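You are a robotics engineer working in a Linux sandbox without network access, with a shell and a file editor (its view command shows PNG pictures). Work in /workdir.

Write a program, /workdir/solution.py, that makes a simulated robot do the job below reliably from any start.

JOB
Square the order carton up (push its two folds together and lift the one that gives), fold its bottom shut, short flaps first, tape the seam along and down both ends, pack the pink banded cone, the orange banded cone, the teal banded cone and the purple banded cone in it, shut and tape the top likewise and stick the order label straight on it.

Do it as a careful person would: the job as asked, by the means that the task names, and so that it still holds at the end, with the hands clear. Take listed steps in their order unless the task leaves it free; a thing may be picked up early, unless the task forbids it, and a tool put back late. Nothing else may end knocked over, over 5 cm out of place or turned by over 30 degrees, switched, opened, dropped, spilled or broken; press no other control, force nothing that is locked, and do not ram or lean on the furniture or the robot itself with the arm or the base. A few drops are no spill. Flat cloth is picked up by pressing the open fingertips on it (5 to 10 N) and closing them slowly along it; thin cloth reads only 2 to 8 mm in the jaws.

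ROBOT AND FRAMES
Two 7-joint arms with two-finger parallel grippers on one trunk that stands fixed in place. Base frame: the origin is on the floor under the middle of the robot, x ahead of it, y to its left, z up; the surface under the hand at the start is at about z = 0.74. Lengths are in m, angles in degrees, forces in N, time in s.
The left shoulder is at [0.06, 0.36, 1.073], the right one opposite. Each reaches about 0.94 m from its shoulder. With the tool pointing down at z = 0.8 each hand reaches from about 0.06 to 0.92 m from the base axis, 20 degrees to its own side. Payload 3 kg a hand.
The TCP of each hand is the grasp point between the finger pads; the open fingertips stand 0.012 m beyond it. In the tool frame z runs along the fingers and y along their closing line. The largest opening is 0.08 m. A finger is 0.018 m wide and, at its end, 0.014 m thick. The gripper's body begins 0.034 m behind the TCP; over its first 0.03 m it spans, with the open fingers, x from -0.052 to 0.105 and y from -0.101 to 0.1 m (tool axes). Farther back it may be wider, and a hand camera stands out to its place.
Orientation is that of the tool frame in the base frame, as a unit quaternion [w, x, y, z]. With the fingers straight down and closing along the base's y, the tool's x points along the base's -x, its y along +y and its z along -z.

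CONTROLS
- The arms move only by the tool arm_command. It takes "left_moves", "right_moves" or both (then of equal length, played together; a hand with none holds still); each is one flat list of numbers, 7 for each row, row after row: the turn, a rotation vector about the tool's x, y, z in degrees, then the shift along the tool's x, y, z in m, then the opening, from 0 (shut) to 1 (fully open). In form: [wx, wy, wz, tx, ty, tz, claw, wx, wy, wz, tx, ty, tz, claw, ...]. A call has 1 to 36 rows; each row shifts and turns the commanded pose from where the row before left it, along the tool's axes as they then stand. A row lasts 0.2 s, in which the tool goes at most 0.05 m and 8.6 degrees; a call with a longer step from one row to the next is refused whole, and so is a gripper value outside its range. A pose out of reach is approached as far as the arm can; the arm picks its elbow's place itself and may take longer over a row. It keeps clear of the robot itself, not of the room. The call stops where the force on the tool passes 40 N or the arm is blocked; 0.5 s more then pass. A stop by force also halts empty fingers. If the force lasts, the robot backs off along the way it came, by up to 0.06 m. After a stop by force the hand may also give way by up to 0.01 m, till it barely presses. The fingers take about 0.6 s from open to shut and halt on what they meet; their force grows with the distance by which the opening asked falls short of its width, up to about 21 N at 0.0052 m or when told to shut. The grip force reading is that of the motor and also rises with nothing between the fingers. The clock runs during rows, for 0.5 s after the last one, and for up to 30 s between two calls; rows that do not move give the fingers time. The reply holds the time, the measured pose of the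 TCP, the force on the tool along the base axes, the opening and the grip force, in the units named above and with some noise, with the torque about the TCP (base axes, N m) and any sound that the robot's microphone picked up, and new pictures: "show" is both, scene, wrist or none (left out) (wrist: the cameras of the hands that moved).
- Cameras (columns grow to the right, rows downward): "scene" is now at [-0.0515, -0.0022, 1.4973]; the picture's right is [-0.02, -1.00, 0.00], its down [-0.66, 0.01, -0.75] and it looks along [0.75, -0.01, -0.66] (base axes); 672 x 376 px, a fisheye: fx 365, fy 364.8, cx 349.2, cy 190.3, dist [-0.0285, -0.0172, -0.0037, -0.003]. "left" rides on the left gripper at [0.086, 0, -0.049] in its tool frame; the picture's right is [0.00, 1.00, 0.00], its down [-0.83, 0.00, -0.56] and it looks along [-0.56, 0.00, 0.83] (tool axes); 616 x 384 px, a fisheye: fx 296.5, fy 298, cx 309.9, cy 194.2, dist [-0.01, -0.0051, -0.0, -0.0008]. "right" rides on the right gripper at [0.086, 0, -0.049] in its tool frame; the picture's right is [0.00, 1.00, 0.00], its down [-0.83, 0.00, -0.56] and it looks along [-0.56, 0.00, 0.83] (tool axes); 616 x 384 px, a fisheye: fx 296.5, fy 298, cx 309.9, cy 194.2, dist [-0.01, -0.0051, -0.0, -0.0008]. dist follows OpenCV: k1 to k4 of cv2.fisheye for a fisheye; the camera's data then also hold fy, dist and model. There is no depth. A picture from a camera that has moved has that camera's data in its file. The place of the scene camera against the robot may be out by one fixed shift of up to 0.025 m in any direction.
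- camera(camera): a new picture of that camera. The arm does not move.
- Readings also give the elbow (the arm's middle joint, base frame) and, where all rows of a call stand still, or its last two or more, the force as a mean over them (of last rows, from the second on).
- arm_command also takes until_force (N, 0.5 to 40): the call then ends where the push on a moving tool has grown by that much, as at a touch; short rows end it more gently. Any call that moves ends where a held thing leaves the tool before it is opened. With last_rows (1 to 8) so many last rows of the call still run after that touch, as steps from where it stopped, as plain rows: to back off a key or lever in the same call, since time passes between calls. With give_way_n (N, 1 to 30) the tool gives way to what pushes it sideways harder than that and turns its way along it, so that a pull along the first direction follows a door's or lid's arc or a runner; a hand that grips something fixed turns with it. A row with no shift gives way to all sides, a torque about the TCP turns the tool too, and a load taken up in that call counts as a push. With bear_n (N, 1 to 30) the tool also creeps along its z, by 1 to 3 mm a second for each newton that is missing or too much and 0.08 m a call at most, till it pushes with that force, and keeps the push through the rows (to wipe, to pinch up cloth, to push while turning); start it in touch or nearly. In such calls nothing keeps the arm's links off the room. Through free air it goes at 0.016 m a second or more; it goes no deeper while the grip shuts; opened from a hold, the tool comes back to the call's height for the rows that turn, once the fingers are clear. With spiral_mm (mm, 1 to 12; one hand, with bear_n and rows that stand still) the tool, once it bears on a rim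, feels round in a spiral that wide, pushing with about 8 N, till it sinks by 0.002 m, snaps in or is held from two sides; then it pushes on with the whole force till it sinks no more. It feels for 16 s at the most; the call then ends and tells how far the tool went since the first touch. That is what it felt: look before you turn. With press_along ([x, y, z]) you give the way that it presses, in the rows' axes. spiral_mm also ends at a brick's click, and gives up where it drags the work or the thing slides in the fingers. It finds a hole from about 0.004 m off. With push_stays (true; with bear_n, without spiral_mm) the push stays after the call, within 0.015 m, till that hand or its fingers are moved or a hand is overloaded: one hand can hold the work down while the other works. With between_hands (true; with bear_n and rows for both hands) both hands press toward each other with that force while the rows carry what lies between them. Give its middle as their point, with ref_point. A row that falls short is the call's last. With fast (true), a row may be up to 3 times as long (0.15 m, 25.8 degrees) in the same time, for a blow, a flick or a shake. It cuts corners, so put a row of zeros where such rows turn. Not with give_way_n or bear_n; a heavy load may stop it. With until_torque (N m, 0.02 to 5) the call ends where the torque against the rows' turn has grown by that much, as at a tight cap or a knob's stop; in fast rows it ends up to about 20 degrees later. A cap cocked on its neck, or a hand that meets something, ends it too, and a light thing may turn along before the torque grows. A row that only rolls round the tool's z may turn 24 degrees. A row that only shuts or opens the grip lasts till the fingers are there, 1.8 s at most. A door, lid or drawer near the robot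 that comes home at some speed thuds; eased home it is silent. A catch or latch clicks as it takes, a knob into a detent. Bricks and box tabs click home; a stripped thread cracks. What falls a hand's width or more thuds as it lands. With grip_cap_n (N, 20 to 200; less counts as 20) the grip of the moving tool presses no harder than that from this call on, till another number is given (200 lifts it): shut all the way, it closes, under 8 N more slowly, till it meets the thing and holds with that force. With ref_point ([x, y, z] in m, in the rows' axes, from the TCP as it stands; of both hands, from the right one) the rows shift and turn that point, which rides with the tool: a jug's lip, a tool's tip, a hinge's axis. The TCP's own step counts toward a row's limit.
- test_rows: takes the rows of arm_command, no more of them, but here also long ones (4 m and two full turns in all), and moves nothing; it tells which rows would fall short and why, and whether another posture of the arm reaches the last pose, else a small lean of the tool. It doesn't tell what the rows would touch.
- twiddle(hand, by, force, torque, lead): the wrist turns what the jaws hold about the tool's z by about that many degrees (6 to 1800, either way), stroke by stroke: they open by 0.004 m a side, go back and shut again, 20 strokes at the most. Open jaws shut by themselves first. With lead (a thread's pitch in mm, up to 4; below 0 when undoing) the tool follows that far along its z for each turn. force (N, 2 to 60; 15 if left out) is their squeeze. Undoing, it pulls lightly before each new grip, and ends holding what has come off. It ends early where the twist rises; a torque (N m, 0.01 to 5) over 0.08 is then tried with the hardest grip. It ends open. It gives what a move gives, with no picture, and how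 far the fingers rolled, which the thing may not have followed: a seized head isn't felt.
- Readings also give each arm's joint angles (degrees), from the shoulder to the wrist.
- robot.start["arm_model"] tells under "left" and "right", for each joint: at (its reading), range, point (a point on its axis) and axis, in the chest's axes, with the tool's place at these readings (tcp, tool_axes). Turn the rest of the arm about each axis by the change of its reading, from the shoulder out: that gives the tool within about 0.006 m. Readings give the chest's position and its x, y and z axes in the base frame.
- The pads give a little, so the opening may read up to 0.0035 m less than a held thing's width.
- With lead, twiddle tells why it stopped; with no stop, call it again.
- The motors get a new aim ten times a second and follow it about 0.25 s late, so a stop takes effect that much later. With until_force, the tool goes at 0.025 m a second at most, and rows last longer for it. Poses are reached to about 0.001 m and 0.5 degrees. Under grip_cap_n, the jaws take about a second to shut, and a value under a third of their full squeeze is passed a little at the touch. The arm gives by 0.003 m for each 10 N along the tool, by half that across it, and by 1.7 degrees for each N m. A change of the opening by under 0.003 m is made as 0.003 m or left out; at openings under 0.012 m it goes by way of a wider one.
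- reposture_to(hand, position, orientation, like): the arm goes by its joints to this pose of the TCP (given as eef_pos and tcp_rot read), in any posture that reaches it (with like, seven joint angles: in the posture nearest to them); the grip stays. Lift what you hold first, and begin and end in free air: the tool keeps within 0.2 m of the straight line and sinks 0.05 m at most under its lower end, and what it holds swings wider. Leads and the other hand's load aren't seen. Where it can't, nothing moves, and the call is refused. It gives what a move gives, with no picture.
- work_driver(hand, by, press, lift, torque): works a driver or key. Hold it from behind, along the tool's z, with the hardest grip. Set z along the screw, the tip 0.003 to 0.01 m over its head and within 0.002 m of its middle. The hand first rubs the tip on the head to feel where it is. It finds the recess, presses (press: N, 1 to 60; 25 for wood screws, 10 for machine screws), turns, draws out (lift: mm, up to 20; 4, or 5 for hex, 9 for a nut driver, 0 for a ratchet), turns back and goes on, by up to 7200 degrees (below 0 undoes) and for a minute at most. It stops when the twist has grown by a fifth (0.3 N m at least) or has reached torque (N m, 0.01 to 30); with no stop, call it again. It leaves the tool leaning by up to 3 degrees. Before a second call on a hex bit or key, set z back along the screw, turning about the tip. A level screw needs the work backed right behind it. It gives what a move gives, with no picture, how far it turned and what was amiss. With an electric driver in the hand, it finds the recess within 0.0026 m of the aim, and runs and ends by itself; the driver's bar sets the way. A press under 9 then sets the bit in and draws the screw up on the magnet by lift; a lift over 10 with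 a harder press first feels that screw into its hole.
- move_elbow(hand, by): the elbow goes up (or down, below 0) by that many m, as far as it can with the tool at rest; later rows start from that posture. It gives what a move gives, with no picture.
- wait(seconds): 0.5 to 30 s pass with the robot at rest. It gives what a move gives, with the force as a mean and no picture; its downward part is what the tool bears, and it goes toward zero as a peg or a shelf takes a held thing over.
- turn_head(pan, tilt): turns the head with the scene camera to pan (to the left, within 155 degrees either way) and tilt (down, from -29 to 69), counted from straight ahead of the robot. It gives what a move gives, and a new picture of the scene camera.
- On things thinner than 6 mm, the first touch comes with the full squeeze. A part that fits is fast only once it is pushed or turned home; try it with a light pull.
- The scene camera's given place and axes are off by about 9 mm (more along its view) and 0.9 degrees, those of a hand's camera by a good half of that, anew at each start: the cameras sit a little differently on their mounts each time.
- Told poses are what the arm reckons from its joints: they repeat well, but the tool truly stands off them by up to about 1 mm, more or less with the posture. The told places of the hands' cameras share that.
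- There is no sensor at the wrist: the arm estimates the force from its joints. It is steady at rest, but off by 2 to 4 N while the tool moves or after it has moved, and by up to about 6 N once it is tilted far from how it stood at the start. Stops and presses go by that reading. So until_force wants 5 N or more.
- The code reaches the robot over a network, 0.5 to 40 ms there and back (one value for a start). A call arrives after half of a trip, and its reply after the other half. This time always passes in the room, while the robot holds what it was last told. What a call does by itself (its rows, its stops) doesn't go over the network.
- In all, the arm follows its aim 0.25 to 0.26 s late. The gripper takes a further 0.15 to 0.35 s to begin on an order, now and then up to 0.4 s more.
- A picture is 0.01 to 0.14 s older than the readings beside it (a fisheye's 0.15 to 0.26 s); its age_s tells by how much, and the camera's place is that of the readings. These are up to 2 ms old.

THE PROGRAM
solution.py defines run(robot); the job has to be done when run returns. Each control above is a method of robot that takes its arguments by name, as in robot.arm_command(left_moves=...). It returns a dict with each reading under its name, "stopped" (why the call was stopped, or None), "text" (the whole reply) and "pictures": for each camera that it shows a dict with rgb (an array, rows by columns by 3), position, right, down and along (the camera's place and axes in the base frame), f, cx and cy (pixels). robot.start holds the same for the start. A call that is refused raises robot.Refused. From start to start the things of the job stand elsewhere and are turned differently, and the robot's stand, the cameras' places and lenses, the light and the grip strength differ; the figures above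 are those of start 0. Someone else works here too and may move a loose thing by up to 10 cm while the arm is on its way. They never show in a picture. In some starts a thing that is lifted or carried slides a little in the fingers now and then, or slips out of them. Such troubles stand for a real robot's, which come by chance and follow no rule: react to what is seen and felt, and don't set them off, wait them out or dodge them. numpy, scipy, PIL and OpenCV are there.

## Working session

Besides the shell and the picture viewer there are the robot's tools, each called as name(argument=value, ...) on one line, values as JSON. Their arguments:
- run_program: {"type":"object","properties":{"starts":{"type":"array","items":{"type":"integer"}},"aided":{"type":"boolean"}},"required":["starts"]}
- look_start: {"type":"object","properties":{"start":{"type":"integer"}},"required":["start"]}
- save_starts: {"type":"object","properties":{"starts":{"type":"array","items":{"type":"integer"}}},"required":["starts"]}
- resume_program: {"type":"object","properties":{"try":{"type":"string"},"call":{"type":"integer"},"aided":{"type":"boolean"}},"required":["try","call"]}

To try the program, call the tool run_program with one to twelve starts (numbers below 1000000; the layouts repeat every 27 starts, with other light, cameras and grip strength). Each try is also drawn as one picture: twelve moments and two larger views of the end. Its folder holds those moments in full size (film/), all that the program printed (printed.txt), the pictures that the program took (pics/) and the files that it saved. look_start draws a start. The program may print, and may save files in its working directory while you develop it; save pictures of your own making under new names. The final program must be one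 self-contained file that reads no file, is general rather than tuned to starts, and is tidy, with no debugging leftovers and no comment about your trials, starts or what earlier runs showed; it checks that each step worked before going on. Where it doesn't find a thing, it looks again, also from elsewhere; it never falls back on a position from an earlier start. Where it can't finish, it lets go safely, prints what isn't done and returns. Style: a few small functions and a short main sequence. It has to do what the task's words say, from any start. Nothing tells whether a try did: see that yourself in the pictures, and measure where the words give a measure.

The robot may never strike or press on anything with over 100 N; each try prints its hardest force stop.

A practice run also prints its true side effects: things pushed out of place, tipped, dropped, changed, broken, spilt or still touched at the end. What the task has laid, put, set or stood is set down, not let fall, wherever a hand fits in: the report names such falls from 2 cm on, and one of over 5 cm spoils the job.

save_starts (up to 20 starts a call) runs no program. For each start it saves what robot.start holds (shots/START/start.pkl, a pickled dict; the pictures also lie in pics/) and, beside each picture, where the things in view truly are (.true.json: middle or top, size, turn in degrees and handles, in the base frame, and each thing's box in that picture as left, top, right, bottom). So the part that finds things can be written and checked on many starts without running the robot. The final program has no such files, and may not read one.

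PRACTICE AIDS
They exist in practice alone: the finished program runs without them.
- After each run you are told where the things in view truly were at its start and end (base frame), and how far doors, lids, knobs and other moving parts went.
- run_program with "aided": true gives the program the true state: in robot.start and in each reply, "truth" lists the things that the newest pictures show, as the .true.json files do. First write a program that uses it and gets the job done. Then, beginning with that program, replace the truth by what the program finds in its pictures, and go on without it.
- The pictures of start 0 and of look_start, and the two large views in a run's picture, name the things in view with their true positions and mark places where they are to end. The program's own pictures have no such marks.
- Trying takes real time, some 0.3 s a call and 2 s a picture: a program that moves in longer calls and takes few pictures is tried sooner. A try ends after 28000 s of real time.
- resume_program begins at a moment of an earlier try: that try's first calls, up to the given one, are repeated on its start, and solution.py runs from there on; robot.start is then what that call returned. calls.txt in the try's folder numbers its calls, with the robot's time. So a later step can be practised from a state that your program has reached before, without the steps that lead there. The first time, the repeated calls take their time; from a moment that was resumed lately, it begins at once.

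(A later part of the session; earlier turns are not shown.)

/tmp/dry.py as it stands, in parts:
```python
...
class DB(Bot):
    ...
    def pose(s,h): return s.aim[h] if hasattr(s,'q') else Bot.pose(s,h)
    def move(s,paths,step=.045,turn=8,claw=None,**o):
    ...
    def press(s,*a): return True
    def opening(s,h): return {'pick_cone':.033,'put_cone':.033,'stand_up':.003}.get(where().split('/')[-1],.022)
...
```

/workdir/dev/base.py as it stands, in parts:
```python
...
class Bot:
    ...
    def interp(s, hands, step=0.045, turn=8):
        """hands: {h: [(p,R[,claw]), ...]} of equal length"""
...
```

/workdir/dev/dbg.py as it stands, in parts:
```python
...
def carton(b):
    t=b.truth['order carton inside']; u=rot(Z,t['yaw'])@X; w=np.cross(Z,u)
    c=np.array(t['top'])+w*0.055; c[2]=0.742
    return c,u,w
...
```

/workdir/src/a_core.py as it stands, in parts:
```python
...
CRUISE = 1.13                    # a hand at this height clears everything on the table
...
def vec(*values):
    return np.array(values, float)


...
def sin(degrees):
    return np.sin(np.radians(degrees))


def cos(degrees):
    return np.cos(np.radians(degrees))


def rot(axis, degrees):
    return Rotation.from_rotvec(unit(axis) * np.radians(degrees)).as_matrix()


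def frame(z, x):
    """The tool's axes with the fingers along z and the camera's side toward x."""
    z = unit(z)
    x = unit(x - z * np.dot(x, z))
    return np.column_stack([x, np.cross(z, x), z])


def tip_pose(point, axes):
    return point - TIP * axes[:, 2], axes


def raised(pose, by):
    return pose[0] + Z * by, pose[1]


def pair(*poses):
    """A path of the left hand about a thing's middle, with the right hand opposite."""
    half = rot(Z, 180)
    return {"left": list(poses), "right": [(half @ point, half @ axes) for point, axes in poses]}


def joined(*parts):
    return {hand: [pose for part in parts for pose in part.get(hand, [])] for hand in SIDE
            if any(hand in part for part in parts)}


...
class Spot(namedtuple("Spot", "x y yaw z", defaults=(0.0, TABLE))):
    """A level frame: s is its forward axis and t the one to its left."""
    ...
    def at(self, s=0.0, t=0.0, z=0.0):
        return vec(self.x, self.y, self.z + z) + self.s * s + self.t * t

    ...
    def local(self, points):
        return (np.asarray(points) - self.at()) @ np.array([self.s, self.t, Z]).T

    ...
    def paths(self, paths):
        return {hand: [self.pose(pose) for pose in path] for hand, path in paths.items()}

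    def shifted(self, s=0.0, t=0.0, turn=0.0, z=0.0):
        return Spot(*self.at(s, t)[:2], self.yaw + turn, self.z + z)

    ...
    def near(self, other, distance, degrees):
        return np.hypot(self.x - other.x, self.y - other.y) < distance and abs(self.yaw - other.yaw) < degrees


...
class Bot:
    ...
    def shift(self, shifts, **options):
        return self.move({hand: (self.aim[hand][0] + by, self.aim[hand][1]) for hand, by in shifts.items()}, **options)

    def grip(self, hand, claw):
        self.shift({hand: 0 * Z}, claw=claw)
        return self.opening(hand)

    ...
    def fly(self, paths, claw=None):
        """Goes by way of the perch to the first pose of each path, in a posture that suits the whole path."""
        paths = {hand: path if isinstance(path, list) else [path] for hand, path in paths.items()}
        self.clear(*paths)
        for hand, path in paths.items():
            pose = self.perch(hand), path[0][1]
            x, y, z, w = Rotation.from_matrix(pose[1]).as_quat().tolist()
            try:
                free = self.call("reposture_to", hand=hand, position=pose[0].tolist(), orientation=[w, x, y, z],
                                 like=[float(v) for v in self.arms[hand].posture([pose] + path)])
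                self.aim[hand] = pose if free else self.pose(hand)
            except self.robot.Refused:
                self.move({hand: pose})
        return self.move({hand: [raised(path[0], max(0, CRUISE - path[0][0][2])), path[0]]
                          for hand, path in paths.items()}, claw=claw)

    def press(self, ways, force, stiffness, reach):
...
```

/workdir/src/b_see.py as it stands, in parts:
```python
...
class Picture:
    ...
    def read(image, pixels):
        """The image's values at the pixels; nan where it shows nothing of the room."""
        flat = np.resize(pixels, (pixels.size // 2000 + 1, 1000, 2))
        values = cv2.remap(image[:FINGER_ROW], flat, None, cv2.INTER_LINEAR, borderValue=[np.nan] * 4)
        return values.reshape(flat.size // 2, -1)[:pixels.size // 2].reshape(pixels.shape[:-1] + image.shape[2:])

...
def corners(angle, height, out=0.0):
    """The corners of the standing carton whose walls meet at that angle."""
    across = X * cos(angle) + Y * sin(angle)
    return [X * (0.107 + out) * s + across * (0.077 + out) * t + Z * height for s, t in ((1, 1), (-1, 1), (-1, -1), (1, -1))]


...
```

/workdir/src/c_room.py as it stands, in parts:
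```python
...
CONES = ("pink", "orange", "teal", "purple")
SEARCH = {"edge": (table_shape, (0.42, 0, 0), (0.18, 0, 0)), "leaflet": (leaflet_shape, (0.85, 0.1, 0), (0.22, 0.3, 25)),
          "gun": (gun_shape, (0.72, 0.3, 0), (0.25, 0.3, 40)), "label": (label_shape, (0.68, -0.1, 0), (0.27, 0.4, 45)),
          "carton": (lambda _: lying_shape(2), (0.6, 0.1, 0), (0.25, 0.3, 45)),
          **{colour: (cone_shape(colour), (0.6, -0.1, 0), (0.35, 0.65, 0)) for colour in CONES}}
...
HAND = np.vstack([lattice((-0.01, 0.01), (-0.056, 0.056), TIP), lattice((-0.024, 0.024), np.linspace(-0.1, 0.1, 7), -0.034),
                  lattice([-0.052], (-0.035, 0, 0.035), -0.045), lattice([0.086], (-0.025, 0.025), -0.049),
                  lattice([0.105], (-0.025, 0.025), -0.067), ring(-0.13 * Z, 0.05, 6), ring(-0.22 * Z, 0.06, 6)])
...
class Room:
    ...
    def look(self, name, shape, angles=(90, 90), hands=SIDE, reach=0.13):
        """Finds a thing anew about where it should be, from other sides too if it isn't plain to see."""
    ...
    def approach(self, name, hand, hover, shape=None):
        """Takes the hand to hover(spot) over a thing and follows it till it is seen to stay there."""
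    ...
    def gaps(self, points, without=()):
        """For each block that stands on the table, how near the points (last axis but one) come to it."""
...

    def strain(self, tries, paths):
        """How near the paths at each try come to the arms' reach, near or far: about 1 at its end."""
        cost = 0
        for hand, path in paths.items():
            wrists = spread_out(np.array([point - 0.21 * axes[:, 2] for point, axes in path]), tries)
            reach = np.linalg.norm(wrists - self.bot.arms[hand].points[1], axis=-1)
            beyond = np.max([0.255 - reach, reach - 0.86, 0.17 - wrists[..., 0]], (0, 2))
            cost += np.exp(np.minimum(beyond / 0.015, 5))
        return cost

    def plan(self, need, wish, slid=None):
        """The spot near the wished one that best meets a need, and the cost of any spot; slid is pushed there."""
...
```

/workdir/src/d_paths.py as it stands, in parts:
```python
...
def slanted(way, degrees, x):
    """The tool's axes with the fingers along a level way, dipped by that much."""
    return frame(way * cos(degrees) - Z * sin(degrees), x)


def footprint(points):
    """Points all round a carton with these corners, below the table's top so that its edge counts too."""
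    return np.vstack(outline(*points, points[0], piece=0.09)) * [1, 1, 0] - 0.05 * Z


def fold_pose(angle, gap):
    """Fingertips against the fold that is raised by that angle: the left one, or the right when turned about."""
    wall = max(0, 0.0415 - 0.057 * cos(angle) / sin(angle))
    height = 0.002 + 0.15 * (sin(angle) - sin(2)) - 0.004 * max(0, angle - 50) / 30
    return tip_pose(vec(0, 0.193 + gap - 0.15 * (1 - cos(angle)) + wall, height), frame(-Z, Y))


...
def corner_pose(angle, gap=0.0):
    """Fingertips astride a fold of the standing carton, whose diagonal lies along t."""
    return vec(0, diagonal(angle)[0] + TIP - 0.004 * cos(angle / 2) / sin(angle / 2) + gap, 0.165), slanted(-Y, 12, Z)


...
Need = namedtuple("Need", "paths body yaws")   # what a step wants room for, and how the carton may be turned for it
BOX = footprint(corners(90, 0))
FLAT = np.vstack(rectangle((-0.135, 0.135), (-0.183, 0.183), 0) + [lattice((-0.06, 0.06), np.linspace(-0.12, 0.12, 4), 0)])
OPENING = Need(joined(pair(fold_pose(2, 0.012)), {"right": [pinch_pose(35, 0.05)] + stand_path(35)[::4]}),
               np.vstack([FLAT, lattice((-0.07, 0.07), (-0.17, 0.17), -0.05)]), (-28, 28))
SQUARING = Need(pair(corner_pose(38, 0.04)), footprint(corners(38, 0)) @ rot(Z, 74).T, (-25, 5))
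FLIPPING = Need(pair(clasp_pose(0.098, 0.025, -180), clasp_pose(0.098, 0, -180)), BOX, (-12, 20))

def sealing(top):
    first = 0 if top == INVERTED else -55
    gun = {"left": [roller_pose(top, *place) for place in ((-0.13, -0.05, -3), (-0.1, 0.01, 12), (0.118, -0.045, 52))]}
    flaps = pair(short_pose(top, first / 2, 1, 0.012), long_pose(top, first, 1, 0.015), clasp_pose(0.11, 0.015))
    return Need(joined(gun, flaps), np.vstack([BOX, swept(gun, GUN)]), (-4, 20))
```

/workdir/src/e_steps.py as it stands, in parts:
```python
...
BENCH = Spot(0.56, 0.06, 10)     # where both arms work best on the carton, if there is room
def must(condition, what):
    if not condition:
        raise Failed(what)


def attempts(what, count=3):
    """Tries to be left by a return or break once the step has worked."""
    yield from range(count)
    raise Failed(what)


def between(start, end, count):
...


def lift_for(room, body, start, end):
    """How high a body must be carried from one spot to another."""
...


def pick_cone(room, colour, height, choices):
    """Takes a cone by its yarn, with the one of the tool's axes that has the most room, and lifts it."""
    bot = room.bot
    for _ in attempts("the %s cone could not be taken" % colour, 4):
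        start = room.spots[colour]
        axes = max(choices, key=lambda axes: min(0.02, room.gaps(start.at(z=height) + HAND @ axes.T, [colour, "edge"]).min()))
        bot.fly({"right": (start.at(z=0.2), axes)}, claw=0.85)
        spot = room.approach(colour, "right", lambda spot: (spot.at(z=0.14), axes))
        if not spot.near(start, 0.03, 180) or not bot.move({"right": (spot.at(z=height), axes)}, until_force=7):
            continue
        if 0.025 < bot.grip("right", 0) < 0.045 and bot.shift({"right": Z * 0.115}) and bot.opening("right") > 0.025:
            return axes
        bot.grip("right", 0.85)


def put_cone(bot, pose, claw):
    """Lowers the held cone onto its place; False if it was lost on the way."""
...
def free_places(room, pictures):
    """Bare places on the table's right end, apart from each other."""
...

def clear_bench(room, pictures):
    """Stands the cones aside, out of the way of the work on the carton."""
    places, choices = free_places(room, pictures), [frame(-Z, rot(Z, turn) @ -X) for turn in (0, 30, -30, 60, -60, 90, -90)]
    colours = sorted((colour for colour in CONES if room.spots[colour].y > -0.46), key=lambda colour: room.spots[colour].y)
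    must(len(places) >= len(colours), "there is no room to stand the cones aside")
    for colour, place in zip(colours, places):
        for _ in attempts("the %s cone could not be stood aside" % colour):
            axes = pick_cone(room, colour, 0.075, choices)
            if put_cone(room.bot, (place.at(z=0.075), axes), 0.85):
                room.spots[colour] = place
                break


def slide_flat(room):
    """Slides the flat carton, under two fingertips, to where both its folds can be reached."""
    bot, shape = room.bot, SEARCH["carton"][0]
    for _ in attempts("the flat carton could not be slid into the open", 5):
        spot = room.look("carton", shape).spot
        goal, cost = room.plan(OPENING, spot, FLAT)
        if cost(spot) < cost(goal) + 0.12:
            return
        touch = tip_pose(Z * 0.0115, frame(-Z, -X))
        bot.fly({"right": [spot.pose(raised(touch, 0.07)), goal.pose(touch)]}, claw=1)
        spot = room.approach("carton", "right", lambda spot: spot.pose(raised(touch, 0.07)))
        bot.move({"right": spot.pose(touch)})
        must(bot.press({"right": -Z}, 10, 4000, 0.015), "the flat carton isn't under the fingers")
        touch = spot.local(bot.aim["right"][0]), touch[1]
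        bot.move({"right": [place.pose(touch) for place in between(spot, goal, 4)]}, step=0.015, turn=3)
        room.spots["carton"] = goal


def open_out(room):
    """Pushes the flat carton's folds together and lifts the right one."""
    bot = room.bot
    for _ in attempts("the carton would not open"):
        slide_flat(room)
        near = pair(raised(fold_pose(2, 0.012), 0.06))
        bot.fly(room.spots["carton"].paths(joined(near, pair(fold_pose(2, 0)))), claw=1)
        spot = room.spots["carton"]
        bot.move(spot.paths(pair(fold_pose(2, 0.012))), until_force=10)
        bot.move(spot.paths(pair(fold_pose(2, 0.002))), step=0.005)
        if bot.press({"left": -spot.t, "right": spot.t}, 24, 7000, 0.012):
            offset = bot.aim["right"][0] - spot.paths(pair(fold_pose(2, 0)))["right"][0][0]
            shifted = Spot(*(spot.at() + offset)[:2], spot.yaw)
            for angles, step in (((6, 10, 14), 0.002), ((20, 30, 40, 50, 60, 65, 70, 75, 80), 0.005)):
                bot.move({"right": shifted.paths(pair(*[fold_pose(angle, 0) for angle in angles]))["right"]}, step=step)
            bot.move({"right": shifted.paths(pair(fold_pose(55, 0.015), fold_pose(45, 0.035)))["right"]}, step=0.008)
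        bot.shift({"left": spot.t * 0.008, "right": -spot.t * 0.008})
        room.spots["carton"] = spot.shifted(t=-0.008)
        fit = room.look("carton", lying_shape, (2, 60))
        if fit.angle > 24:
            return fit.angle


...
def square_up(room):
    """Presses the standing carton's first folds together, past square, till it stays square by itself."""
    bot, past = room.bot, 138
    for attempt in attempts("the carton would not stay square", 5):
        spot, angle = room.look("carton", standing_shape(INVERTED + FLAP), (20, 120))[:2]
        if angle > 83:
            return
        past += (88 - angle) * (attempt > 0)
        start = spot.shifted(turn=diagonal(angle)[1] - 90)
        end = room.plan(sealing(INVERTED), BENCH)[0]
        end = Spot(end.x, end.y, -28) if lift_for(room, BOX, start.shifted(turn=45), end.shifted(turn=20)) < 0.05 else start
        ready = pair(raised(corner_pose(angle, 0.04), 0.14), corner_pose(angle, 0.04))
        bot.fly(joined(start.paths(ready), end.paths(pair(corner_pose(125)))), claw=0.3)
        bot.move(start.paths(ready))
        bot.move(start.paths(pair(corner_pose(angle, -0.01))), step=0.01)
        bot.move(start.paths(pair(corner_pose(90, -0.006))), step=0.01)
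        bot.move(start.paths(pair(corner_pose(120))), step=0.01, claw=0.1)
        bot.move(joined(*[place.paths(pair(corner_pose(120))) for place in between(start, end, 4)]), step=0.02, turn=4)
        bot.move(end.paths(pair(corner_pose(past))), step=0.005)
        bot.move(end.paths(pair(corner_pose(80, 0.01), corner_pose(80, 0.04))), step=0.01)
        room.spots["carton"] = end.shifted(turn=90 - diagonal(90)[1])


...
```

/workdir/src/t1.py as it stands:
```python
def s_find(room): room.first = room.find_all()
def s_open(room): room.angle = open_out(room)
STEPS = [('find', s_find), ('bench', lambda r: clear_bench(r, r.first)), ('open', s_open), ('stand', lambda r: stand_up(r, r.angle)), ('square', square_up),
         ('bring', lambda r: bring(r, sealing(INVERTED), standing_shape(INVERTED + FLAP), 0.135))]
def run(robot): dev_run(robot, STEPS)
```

```bash
cd /workdir; cat > /tmp/ed.py <<'EOF'
def ed(f,*pairs):
    s=open('/workdir/src/'+f).read()
    for a,b in zip(pairs[::2],pairs[1::2]):
        assert s.count(a)==1,(s.count(a),a)
        s=s.replace(a,b)
    open('/workdir/src/'+f,'w').write(s)
def redef(f,name,new):
    import re
    s=open('/workdir/src/'+f).read(); m=re.search(r'^( *)def %s\(.*\n(?:(?:\1 .*)?\n)*'%name,s,re.M); assert m,name
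    tail=m.group(0)[len(m.group(0).rstrip('\n')):]
    open('/workdir/src/'+f,'w').write(s[:m.start()]+new.strip('\n')+tail+s[m.end():])
EOF
python3 - <<'EOF'
exec(open('/tmp/ed.py').read())
ed('a_core.py','''        return self.move({hand: [raised(path[0], max(0, CRUISE - path[0][0][2])), path[0]]
                          for hand, path in paths.items()}, claw=claw)
''','''        return self.move({hand: path[0] for hand, path in paths.items()}, claw=claw)
''')
redef('d_paths.py','fold_pose','''
def fold_paths(angles, gap):
    """Fingertips against the flat carton's two folds, the right one raised by each of the angles."""
    right = []
    for angle in angles:
        wall, lean = max(0, 0.0415 - 0.057 * cos(angle) / sin(angle)), np.interp(angle, (12, 45), (20, 0))
        height = 0.002 + 0.15 * (sin(angle) - sin(2)) - 0.004 * max(0, angle - 50) / 30
        axes = rot(X, -lean) @ frame(-Z, -Y)
        right.append(tip_pose(vec(0, 0.15 * (1 - cos(angle)) - 0.183 - gap - wall, height) + 0.0105 * axes[:, 0], axes))
    return {"left": [tip_pose(vec(0, 0.1935 + gap, 0.002), frame(-Z, Y))] * len(right), "right": right}
''')
ed('d_paths.py','joined(pair(fold_pose(2, 0.012)), {','joined(fold_paths([2], 0.01), {',
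'FLIPPING =','SQUARED = Need(pair(corner_pose(120, 0.06)), footprint(corners(90, 0)) @ rot(Z, 55).T, (-46, -24))\nFLIPPING =')
ed('a_core.py','def joined(','''def above(paths, by):
    """The first pose of each path, raised."""
    return {hand: [raised(path[0], by)] for hand, path in paths.items()}


def joined(''')
redef('e_steps.py','pick_cone','''
def pick_cone(room, colour, height, choices, goal):
    """Takes a cone by its yarn, with the choice of the tool's axes that suits best, and lifts it."""
    bot = room.bot

    def tightness(axes):
        gap = room.gaps(start.at(z=height) + HAND @ axes.T, [colour, "edge"]).min()
        return np.exp(-min(gap, 0.02) / 0.009) + room.strain(vec(*start[:3], 0)[None], {"right": [(Z * 0.19, axes)]}, 0.79)[0]

    for _ in attempts("the %s cone could not be taken" % colour, 4):
        start = room.spots[colour]
        axes = min(choices, key=lambda axes: round(tightness(axes), 1))
        bot.fly({"right": [(start.at(z=0.19), axes), (start.at(z=height), axes), (goal.at(z=0.2), axes)]}, claw=0.85)
        spot = room.approach(colour, "right", lambda spot: (spot.at(z=0.14), axes))
        if not spot.near(start, 0.03, 180) or not bot.move({"right": (spot.at(z=height), axes)}, until_force=7):
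            continue
        if 0.025 < bot.grip("right", 0) < 0.045 and bot.shift({"right": Z * 0.115}) and bot.opening("right") > 0.025:
            return axes
        bot.grip("right", 0.85)
''')
redef('e_steps.py','clear_bench','''
def clear_bench(room, pictures):
    """Stands the cones aside, out of the way of the work on the carton."""
    choices = [rot(Z, turn) @ frame(-Z, -X) for turn in (0, 30, -30, 60, -60, 90, -90)]
    choices += [rot(Z, turn) @ slanted(X, 62, -X) for turn in (25, 0, 50)]
    places, colours = free_places(room, pictures), [colour for colour in CONES if room.spots[colour].y > -0.46]
    must(len(places) >= len(colours), "there is no room to stand the cones aside")
    for colour, place in zip(sorted(colours, key=lambda colour: room.spots[colour].x + room.spots[colour].y), places):
        for _ in attempts("the %s cone could not be stood aside" % colour):
            axes = pick_cone(room, colour, 0.075, choices, place)
            if put_cone(room.bot, (place.at(z=0.075), axes), 0.85):
                room.spots[colour] = place
                break
''')
ed('c_room.py','def strain(self, tries, paths):','def strain(self, tries, paths, far=0.86):','reach - 0.86','reach - far')
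redef('e_steps.py','slide_flat','''
def slide_flat(room):
    """Slides the flat carton, under two fingertips, to where both its folds can be reached."""
    bot, touch = room.bot, tip_pose(Z * 0.0115, frame(-Z, -X))
    for _ in attempts("the flat carton could not be slid into the open", 5):
        spot = room.look("carton", SEARCH["carton"][0]).spot
        goal, cost = room.plan(OPENING, spot, FLAT)
        if cost(spot) < cost(goal) + 0.15:
            return spot
        hand = "left" if spot.y + goal.y > 0 else "right"
        bot.fly({hand: [spot.pose(raised(touch, 0.1)), goal.pose(touch)]}, claw=1)
        bot.move({hand: spot.pose(touch)})
        if bot.press({hand: -Z}, 10, 4000, 0.012):
            pressed = spot.local(bot.aim[hand][0]), touch[1]
            bot.move({hand: [place.pose(pressed) for place in between(spot, goal, 4)]}, step=0.015, turn=3)
            room.spots["carton"] = goal
''')
redef('e_steps.py','open_out','''
def open_out(room):
    """Pushes the flat carton's folds together and lifts the right one."""
    bot = room.bot
    for _ in attempts("the carton would not open"):
        spot = slide_flat(room)
        ready, touch = spot.paths(fold_paths([2], 0.01)), spot.paths(fold_paths([2], 0))
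        bot.fly(joined(above(ready, 0.12), ready, spot.paths(fold_paths([80], 0))), claw=1)
        bot.move(above(ready, 0.02))
        if bot.move(ready, until_force=10) and bot.move(touch, step=0.004) and \\
                bot.press({"left": -spot.t, "right": spot.t}, 24, 7000, 0.012):
            pushed = Spot(*(spot.at() + bot.aim["right"][0] - touch["right"][0][0])[:2], spot.yaw)
            for angles, gap, step in (((6, 10, 14), 0, 0.002), ((20, 30, 40, 50, 60, 65, 70, 75, 80), 0, 0.005), ((55,), 0.035, 0.008)):
                bot.move({"right": pushed.paths(fold_paths(angles, gap))["right"]}, step=step)
        bot.shift({"left": spot.t * 0.006, "right": -spot.t * 0.006})
        room.spots["carton"] = spot.shifted(t=-0.008)
        angle = room.look("carton", lying_shape, (2, 60)).angle
        if angle > 24:
            return angle
''')
ed('e_steps.py','''        end = room.plan(sealing(INVERTED), BENCH)[0]
        end = Spot(end.x, end.y, -28) if lift_for(room, BOX, start.shifted(turn=45), end.shifted(turn=20)) < 0.05 else start
''','''        end = room.plan(SQUARED, Spot(start.x, start.y, -46))[0]
''')
EOF
cat > /tmp/dry.sh <<'EOF'
cd /workdir; (python3 /tmp/dry.py $1 $(seq 0 13) > /tmp/d1.txt 2>&1 ) & python3 /tmp/dry.py $1 $(seq 14 26) > /tmp/d2.txt 2>&1; wait; cat /tmp/d1.txt /tmp/d2.txt | grep -v '^ *$' | cut -c1-330
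EOF
bash /tmp/dry.sh src/t1.py
```

```text
0 562,80,-28(0.6) 562,80,-28(0.4) 561,88,5(0.1) 561,88,-10(0.0) 561,88,-46(0.0) 
      square_up r reach 88; square_up l reach 13
1 507,141,5(2.7) 506,142,5(2.4) 553,139,0(0.2) 553,139,-10(0.0) 553,139,-46(0.0) 
      open_out r gap 2; open_out l gap 5; square_up r reach 130; square_up l reach 9
2 518,119,28(0.8) 518,119,28(0.6) 557,126,0(0.2) 557,126,-10(0.0) 557,126,-46(0.0) 
      stand_up/fly r reach 98; stand_up r reach 689; fly/clear r reach 617; square_up r reach 118; square_up l reach 13
3 540,130,-0(1.4) 552,129,0(0.2) 579,75,-0(0.2) 579,75,-10(0.0) 597,80,-42(0.1) 
      square_up r reach 27; square_up l reach 32
4 533,-25,-5(1.0) 537,-102,-13(0.4) 560,60,10(0.1) 545,17,-8(0.1) 569,24,-40(0.1) 
5 561,8,-20(0.3) 561,7,-20(0.1) 556,68,3(0.1) 556,68,-10(0.0) 561,69,-46(0.0) 
      square_up r reach 75; square_up l reach 10
6 545,-6,-16(0.5) 545,-7,-16(0.1) 562,64,11(0.1) 562,64,-10(0.0) 562,64,-46(0.0) 
      square_up r reach 73; square_up l reach 18
7 640,-42,5(0.3) 640,-42,5(0.2) 634,105,5(0.3) 622,24,-9(0.2) 659,25,-31(0.2) 
      stand_up/fly r reach 48; stand_up r reach 649; fly/clear r reach 707; square_up l reach 32; fly/clear l reach 29
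8 606,79,3(0.5) 573,26,1(0.2) 594,66,7(0.1) 594,66,-10(0.0) 598,66,-44(0.1) 
      square_up r reach 34; square_up l reach 38
9 556,10,-5(0.7) 556,10,-5(0.3) 592,56,6(0.1) 592,55,-10(0.0) 600,56,-43(0.1) 
      square_up r reach 16; square_up l reach 35
10 504,157,14(2.7) 504,157,14(2.6) 532,154,-4(0.3) 531,155,-10(0.0) 521,156,-40(0.1) 
      open_out l gap 0; open_out r gap 2; fly/clear l gap 4; square_up r reach 94; fly/clear r reach 90
11 555,-39,5(0.6) 554,-37,5(0.3) 559,59,11(0.1) 558,25,-12(0.1) 572,31,-43(0.1) 
      stand_up r reach 642; fly/clear r reach 734; square_up r reach 10
12 463,79,28(2.8) 463,79,28(2.4) 432,-100,-0(0.5) 432,-100,-10(0.0) 488,-17,-24(0.3) 
      pick_cone/fly r reach 43; pick_cone/dappr r reach 66; clear_bench/pick_cone r reach 66; open_out r gap 5; stand_up/fly r reach 129; stand_up r reach 681; fly/clear r reach 554
13 483,184,28(1.3) 483,184,28(0.9) 526,204,-4(0.4) 526,204,-10(0.0) 526,204,-46(0.0) 
      stand_up/fly r reach 84; stand_up r reach 587; fly/clear r reach 622; square_up r reach 188
14 588,127,0(1.2) 589,122,0(0.4) 631,136,0(0.3) 631,136,-10(0.0) 659,131,-30(0.2) 
      square_up l reach 35; fly/clear l reach 454
15 533,73,15(2.0) 558,63,7(0.1) 558,63,-10(0.0) 558,64,-46(0.0) 
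      open_out l gap 2; fly/clear l gap 8; square_up r reach 74; square_up l reach 8
16 567,92,-3(0.5) 559,28,-1(0.2) 595,70,7(0.1) 595,70,-10(0.0) 599,70,-44(0.1) 
      square_up r reach 34; square_up l reach 39
17 564,61,-22(0.3) 564,61,-22(0.1) 559,69,9(0.1) 559,69,-10(0.0) 559,69,-46(0.0) 
      square_up r reach 78; square_up l reach 9
18 479,165,-28(2.3) 482,163,-28(1.6) 505,205,-4(0.5) 504,199,-11(0.0) 499,199,-42(0.0) 
      open_out l gap 5; square_up r reach 163; fly/clear r reach 161
19 599,78,3(1.0) 598,78,3(0.8) 632,106,0(0.3) 632,106,-10(0.0) 663,103,-30(0.2) 
      square_up l reach 28; fly/clear l reach 32
20 538,136,18(1.3) 556,134,-2(0.2) 556,134,-10(0.0) 556,134,-46(0.0) 
      open_out l gap 4; stand_up r reach 723; fly/clear r reach 777; square_up r reach 123; square_up l reach 14
21 523,148,3(1.3) 523,148,3(1.1) 558,57,6(0.2) 558,57,-10(0.0) 562,63,-45(0.1) 
      square_up r reach 62; fly/clear r reach 46
22 526,61,7(1.7) 522,39,9(1.3) 561,60,10(0.1) 560,60,-10(0.0) 561,60,-46(0.0) 
      open_out r gap 4; stand_up r reach 679; fly/clear r reach 754; square_up r reach 69; square_up l reach 10
23 486,100,-28(1.3) 494,100,-28(0.4) 511,72,-4(0.3) 511,72,-10(0.0) 526,96,-41(0.1) 
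      square_up r reach 69; fly/clear r reach 55
24 577,35,-28(0.4) 577,35,-28(0.1) 556,67,6(0.1) 555,67,-10(0.0) 556,67,-46(0.0) 
      square_up r reach 77
25 545,98,3(0.7) 544,98,3(0.3) 560,60,10(0.0) 560,60,-10(0.0) 560,60,-46(0.0) 
      square_up r reach 71; square_up l reach 10
26 494,123,-28(0.5) 472,-29,-3(0.3) 472,-29,-10(0.0) 502,75,-24(0.3) 
```

```bash
cd /workdir; ls; wc -l src/*; cat src/a_core.py
```

```text
__pycache__
cam.py
dev
last.sh
mk.sh
mont.py
pics
runs
shots
solution.py
src
start0
tab.py
truth0.pkl
v
  274 src/a_core.py
  268 src/b_see.py
  126 src/c_room.py
  118 src/d_paths.py
   69 src/dbg.py
  196 src/e_steps.py
    5 src/t1.py
 1056 total
"""Squares up the order carton, tapes its bottom, packs four cones, tapes its top and labels it."""
from collections import namedtuple
from functools import reduce
from itertools import combinations

import cv2
import numpy as np
from scipy import ndimage, optimize
from scipy.spatial.transform import Rotation

X, Y, Z = np.eye(3)
SIDE = {"left": 1, "right": -1}
TABLE = 0.74
CRUISE = 1.13                    # a hand at this height clears everything on the table
TIP = 0.012                      # the fingertips stand this far beyond the TCP
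LENS = np.array([0.086, 0, -0.049])
LENS_AXES = np.array([[0, -0.8268, -0.5625], [1, 0, 0], [0, -0.5625, 0.8268]])


class Failed(Exception):
    """A step could not be done."""


# ---------------------------------------------------------------- geometry

def vec(*values):
    return np.array(values, float)


def unit(v):
    return np.asarray(v, float) / np.linalg.norm(v)


def sin(degrees):
    return np.sin(np.radians(degrees))


def cos(degrees):
    return np.cos(np.radians(degrees))


def rot(axis, degrees):
    return Rotation.from_rotvec(unit(axis) * np.radians(degrees)).as_matrix()


def frame(z, x):
    """The tool's axes with the fingers along z and the camera's side toward x."""
    z = unit(z)
    x = unit(x - z * np.dot(x, z))
    return np.column_stack([x, np.cross(z, x), z])


def tip_pose(point, axes):
    return point - TIP * axes[:, 2], axes


def raised(pose, by):
    return pose[0] + Z * by, pose[1]


def pair(*poses):
    """A path of the left hand about a thing's middle, with the right hand opposite."""
    half = rot(Z, 180)
    return {"left": list(poses), "right": [(half @ point, half @ axes) for point, axes in poses]}


def above(paths, by):
    """The first pose of each path, raised."""
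    return {hand: [raised(path[0], by)] for hand, path in paths.items()}


def joined(*parts):
    return {hand: [pose for part in parts for pose in part.get(hand, [])] for hand in SIDE
            if any(hand in part for part in parts)}


def view_pose(eye, target, down):
    """The tool's pose that has its camera at eye, looking at target."""
    along = unit(target - eye)
    down = unit(down - along * np.dot(down, along))
    axes = np.column_stack([np.cross(down, along), down, along]) @ LENS_AXES.T
    return eye - axes @ LENS, frame(axes[:, 2], axes[:, 0])


class Spot(namedtuple("Spot", "x y yaw z", defaults=(0.0, TABLE))):
    """A level frame: s is its forward axis and t the one to its left."""

    @property
    def s(self):
        return vec(cos(self.yaw), sin(self.yaw), 0)

    @property
    def t(self):
        return vec(-sin(self.yaw), cos(self.yaw), 0)

    def at(self, s=0.0, t=0.0, z=0.0):
        return vec(self.x, self.y, self.z + z) + self.s * s + self.t * t

    def place(self, points):
        return self.at() + np.asarray(points) @ np.array([self.s, self.t, Z])

    def local(self, points):
        return (np.asarray(points) - self.at()) @ np.array([self.s, self.t, Z]).T

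    def pose(self, pose):
        return self.place(pose[0]), rot(Z, self.yaw) @ pose[1]

    def paths(self, paths):
        return {hand: [self.pose(pose) for pose in path] for hand, path in paths.items()}

    def shifted(self, s=0.0, t=0.0, turn=0.0, z=0.0):
        return Spot(*self.at(s, t)[:2], self.yaw + turn, self.z + z)

    def toward(self, other, part):
        return Spot(*(vec(*self) * (1 - part) + vec(*other) * part))

    def near(self, other, distance, degrees):
        return np.hypot(self.x - other.x, self.y - other.y) < distance and abs(self.yaw - other.yaw) < degrees


# ---------------------------------------------------------------- the robot

class Arm:
    """The kinematics of one arm, to choose a posture that lasts through a whole path."""

    def __init__(self, start, hand):
        model, chest = start["arm_model"][hand], np.array(start["chest position"])
        self.home, self.limits = np.array(model["at"]), np.array(model["range"]) + [4, -4]
        self.points, self.axes = np.array(model["point"]) + chest, np.array([unit(a) for a in model["axis"]])
        self.tool = np.array(model["tcp"]) + chest, np.array(model["tool_axes"]).T

    def forward(self, joints):
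        turn, shift, points, axes = np.eye(3), np.zeros(3), [], []
        steps = Rotation.from_rotvec(self.axes * np.radians(joints - self.home)[:, None]).as_matrix()
        for axis, point, step in zip(self.axes, self.points, steps):
            points.append(turn @ point + shift)
            axes.append(turn @ axis)
            turn, shift = turn @ step, shift + turn @ (point - step @ point)
        return turn @ self.tool[0] + shift, turn @ self.tool[1], np.array(points), np.array(axes)

    def inverse(self, pose, joints):
        for _ in range(30):
            tcp, tool, points, axes = self.forward(joints)
            error = np.r_[pose[0] - tcp, 0.3 * Rotation.from_matrix(pose[1] @ tool.T).as_rotvec()]
            jacobian = np.vstack([np.cross(axes, tcp - points).T, 0.3 * axes.T])
            inverse = jacobian.T @ np.linalg.inv(jacobian @ jacobian.T + 1e-4 * np.eye(6))
            elbow_up = vec(0, 0, -0.3 * np.radians(joints[2]), 0, 0, 0, 0)
            step = np.degrees(inverse @ error + (np.eye(7) - inverse @ jacobian) @ elbow_up)
            joints = np.clip(joints + step * min(1, 25 / (np.abs(step).max() + 1e-9)), *self.limits.T)
            if np.abs(step).max() < 0.2:
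                break
        return joints, np.linalg.norm(error)

    def posture(self, path):
        """The joint angles at the path's first pose from which the rest is the easiest."""
        choices = []
        for seed in ((10, 15, 0, 115, roll, 60, spin) for roll in (-90, 0, 90) for spin in (-150, -45, 60)):
            joints = first = self.inverse(path[0], vec(*seed))[0]
            cost = 0
            for pose in path:
                joints, error = self.inverse(pose, joints)
                margin = min((joints - self.limits[:, 0]).min(), (self.limits[:, 1] - joints).min())
                cost += 100 * error + (abs(joints[2]) + abs(joints[4])) / 300 + max(0, 16 - margin) / 30
            choices.append((cost, list(first)))
        return min(choices)[1]


class Bot:
    """The robot, moved by poses (position, axes) in the base frame."""

    def __init__(self, robot):
        self.robot, self.reply, self.heard = robot, robot.start, ""
        self.arms = {hand: Arm(robot.start, hand) for hand in SIDE}
        self.aim = {hand: self.pose(hand) for hand in SIDE}
        self.claw = {hand: min(1.0, self.opening(hand) / 0.08) for hand in SIDE}
        self.mount = {hand: np.zeros(6) for hand in SIDE}
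        self.white = {hand: np.zeros(3) for hand in SIDE}

    def pose(self, hand):
        w, *xyz = self.reply[hand + "_tcp_rot"]
        return vec(*self.reply[hand + "_eef_pos"]), Rotation.from_quat([*xyz, w]).as_matrix()

    def force(self, hand):
        return vec(*self.reply[hand + "_force"])

    def opening(self, hand):
        return self.reply[hand + "_opening"]

    def lag(self, hand):
        """How far the hand stands off its commanded place."""
        return self.pose(hand)[0] - self.aim[hand][0]

    def call(self, control, **arguments):
        self.reply = getattr(self.robot, control)(**arguments)
        self.heard += "".join(line for line in self.reply["text"].splitlines() if line.startswith("heard"))
        return not self.reply["stopped"]

    def rows(self, paths, step, turn):
        """Straight paths cut into rows of equal number: for each hand a list of (row, pose after it)."""
        now, rows = dict(self.aim), {hand: [] for hand in paths}
        for goals in zip(*paths.values()):
            legs = {hand: (goal[0] - now[hand][0], Rotation.from_matrix(now[hand][1].T @ goal[1]).as_rotvec())
                    for hand, goal in zip(paths, goals)}
            count = int(max(max(np.linalg.norm(shift) / step, np.degrees(np.linalg.norm(spin)) / turn)
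                            for shift, spin in legs.values()) * 0.999) + 1
            for hand, (shift, spin) in legs.items():
                for _ in range(count):
                    position, axes = now[hand]
                    now[hand] = position + shift / count, axes @ Rotation.from_rotvec(spin / count).as_matrix()
                    rows[hand].append(([*np.degrees(spin / count), *(axes.T @ shift / count), self.claw[hand]], now[hand]))
        return rows

    def move(self, paths, step=0.045, turn=8, claw=None, **options):
        """Plays a pose or a list of poses for each hand named; False if that was stopped."""
        paths = {hand: path if isinstance(path, list) else [path] for hand, path in paths.items()}
        if claw is not None:
            self.claw.update(dict.fromkeys(paths, claw))
        rows = self.rows(paths, step, turn)
        for first in range(0, len(rows[next(iter(rows))]), 36):
            part = {hand: rows[hand][first:first + 36] for hand in rows}
            moves = {hand + "_moves": [float(v) for row, _ in part[hand] for v in row] for hand in part}
            free = self.call("arm_command", **moves, **options)
            self.aim.update({hand: part[hand][-1][1] if free else self.pose(hand) for hand in part})
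            if not free:
                return False
        return True

    def shift(self, shifts, **options):
        return self.move({hand: (self.aim[hand][0] + by, self.aim[hand][1]) for hand, by in shifts.items()}, **options)

    def grip(self, hand, claw):
        self.shift({hand: 0 * Z}, claw=claw)
        return self.opening(hand)

    def clear(self, *hands):
        """Takes the hands up and out to their own sides, above everything on the table."""
        self.move({hand: [raised(self.aim[hand], max(0, CRUISE - self.aim[hand][0][2])),
                          (self.perch(hand), self.aim[hand][1])] for hand in hands})

    @staticmethod
    def perch(hand):
        return vec(0.5, 0.27 * SIDE[hand], 1.18)

    def fly(self, paths, claw=None):
        """Goes by way of the perch to the first pose of each path, in a posture that suits the whole path."""
        paths = {hand: path if isinstance(path, list) else [path] for hand, path in paths.items()}
        self.clear(*paths)
        for hand, path in paths.items():
            pose = self.perch(hand), path[0][1]
            x, y, z, w = Rotation.from_matrix(pose[1]).as_quat().tolist()
            try:
                free = self.call("reposture_to", hand=hand, position=pose[0].tolist(), orientation=[w, x, y, z],
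                                 like=[float(v) for v in self.arms[hand].posture([pose] + path)])
                self.aim[hand] = pose if free else self.pose(hand)
            except self.robot.Refused:
                self.move({hand: pose})
        return self.move({hand: path[0] for hand, path in paths.items()}, claw=claw)

    def press(self, ways, force, stiffness, reach):
        """Moves the hands along their ways till they push with that force; False if nothing resists within reach."""
        free, gone = {hand: self.force(hand) for hand in ways}, 0
        while gone < reach:
            felt = np.mean([(free[hand] - self.force(hand)) @ way for hand, way in ways.items()])
            if felt > 0.85 * force:
                return True
            step = max((force - felt) / stiffness, 0.0005)
            self.shift({hand: way * step for hand, way in ways.items()}, step=0.004)
            gone += step
        return False

    def picture(self, hand):
        self.call("wait", seconds=0.5)
        data = self.robot.camera(camera=hand)["pictures"][hand]
        return Picture(data, self.mount[hand], self.white[hand])
```

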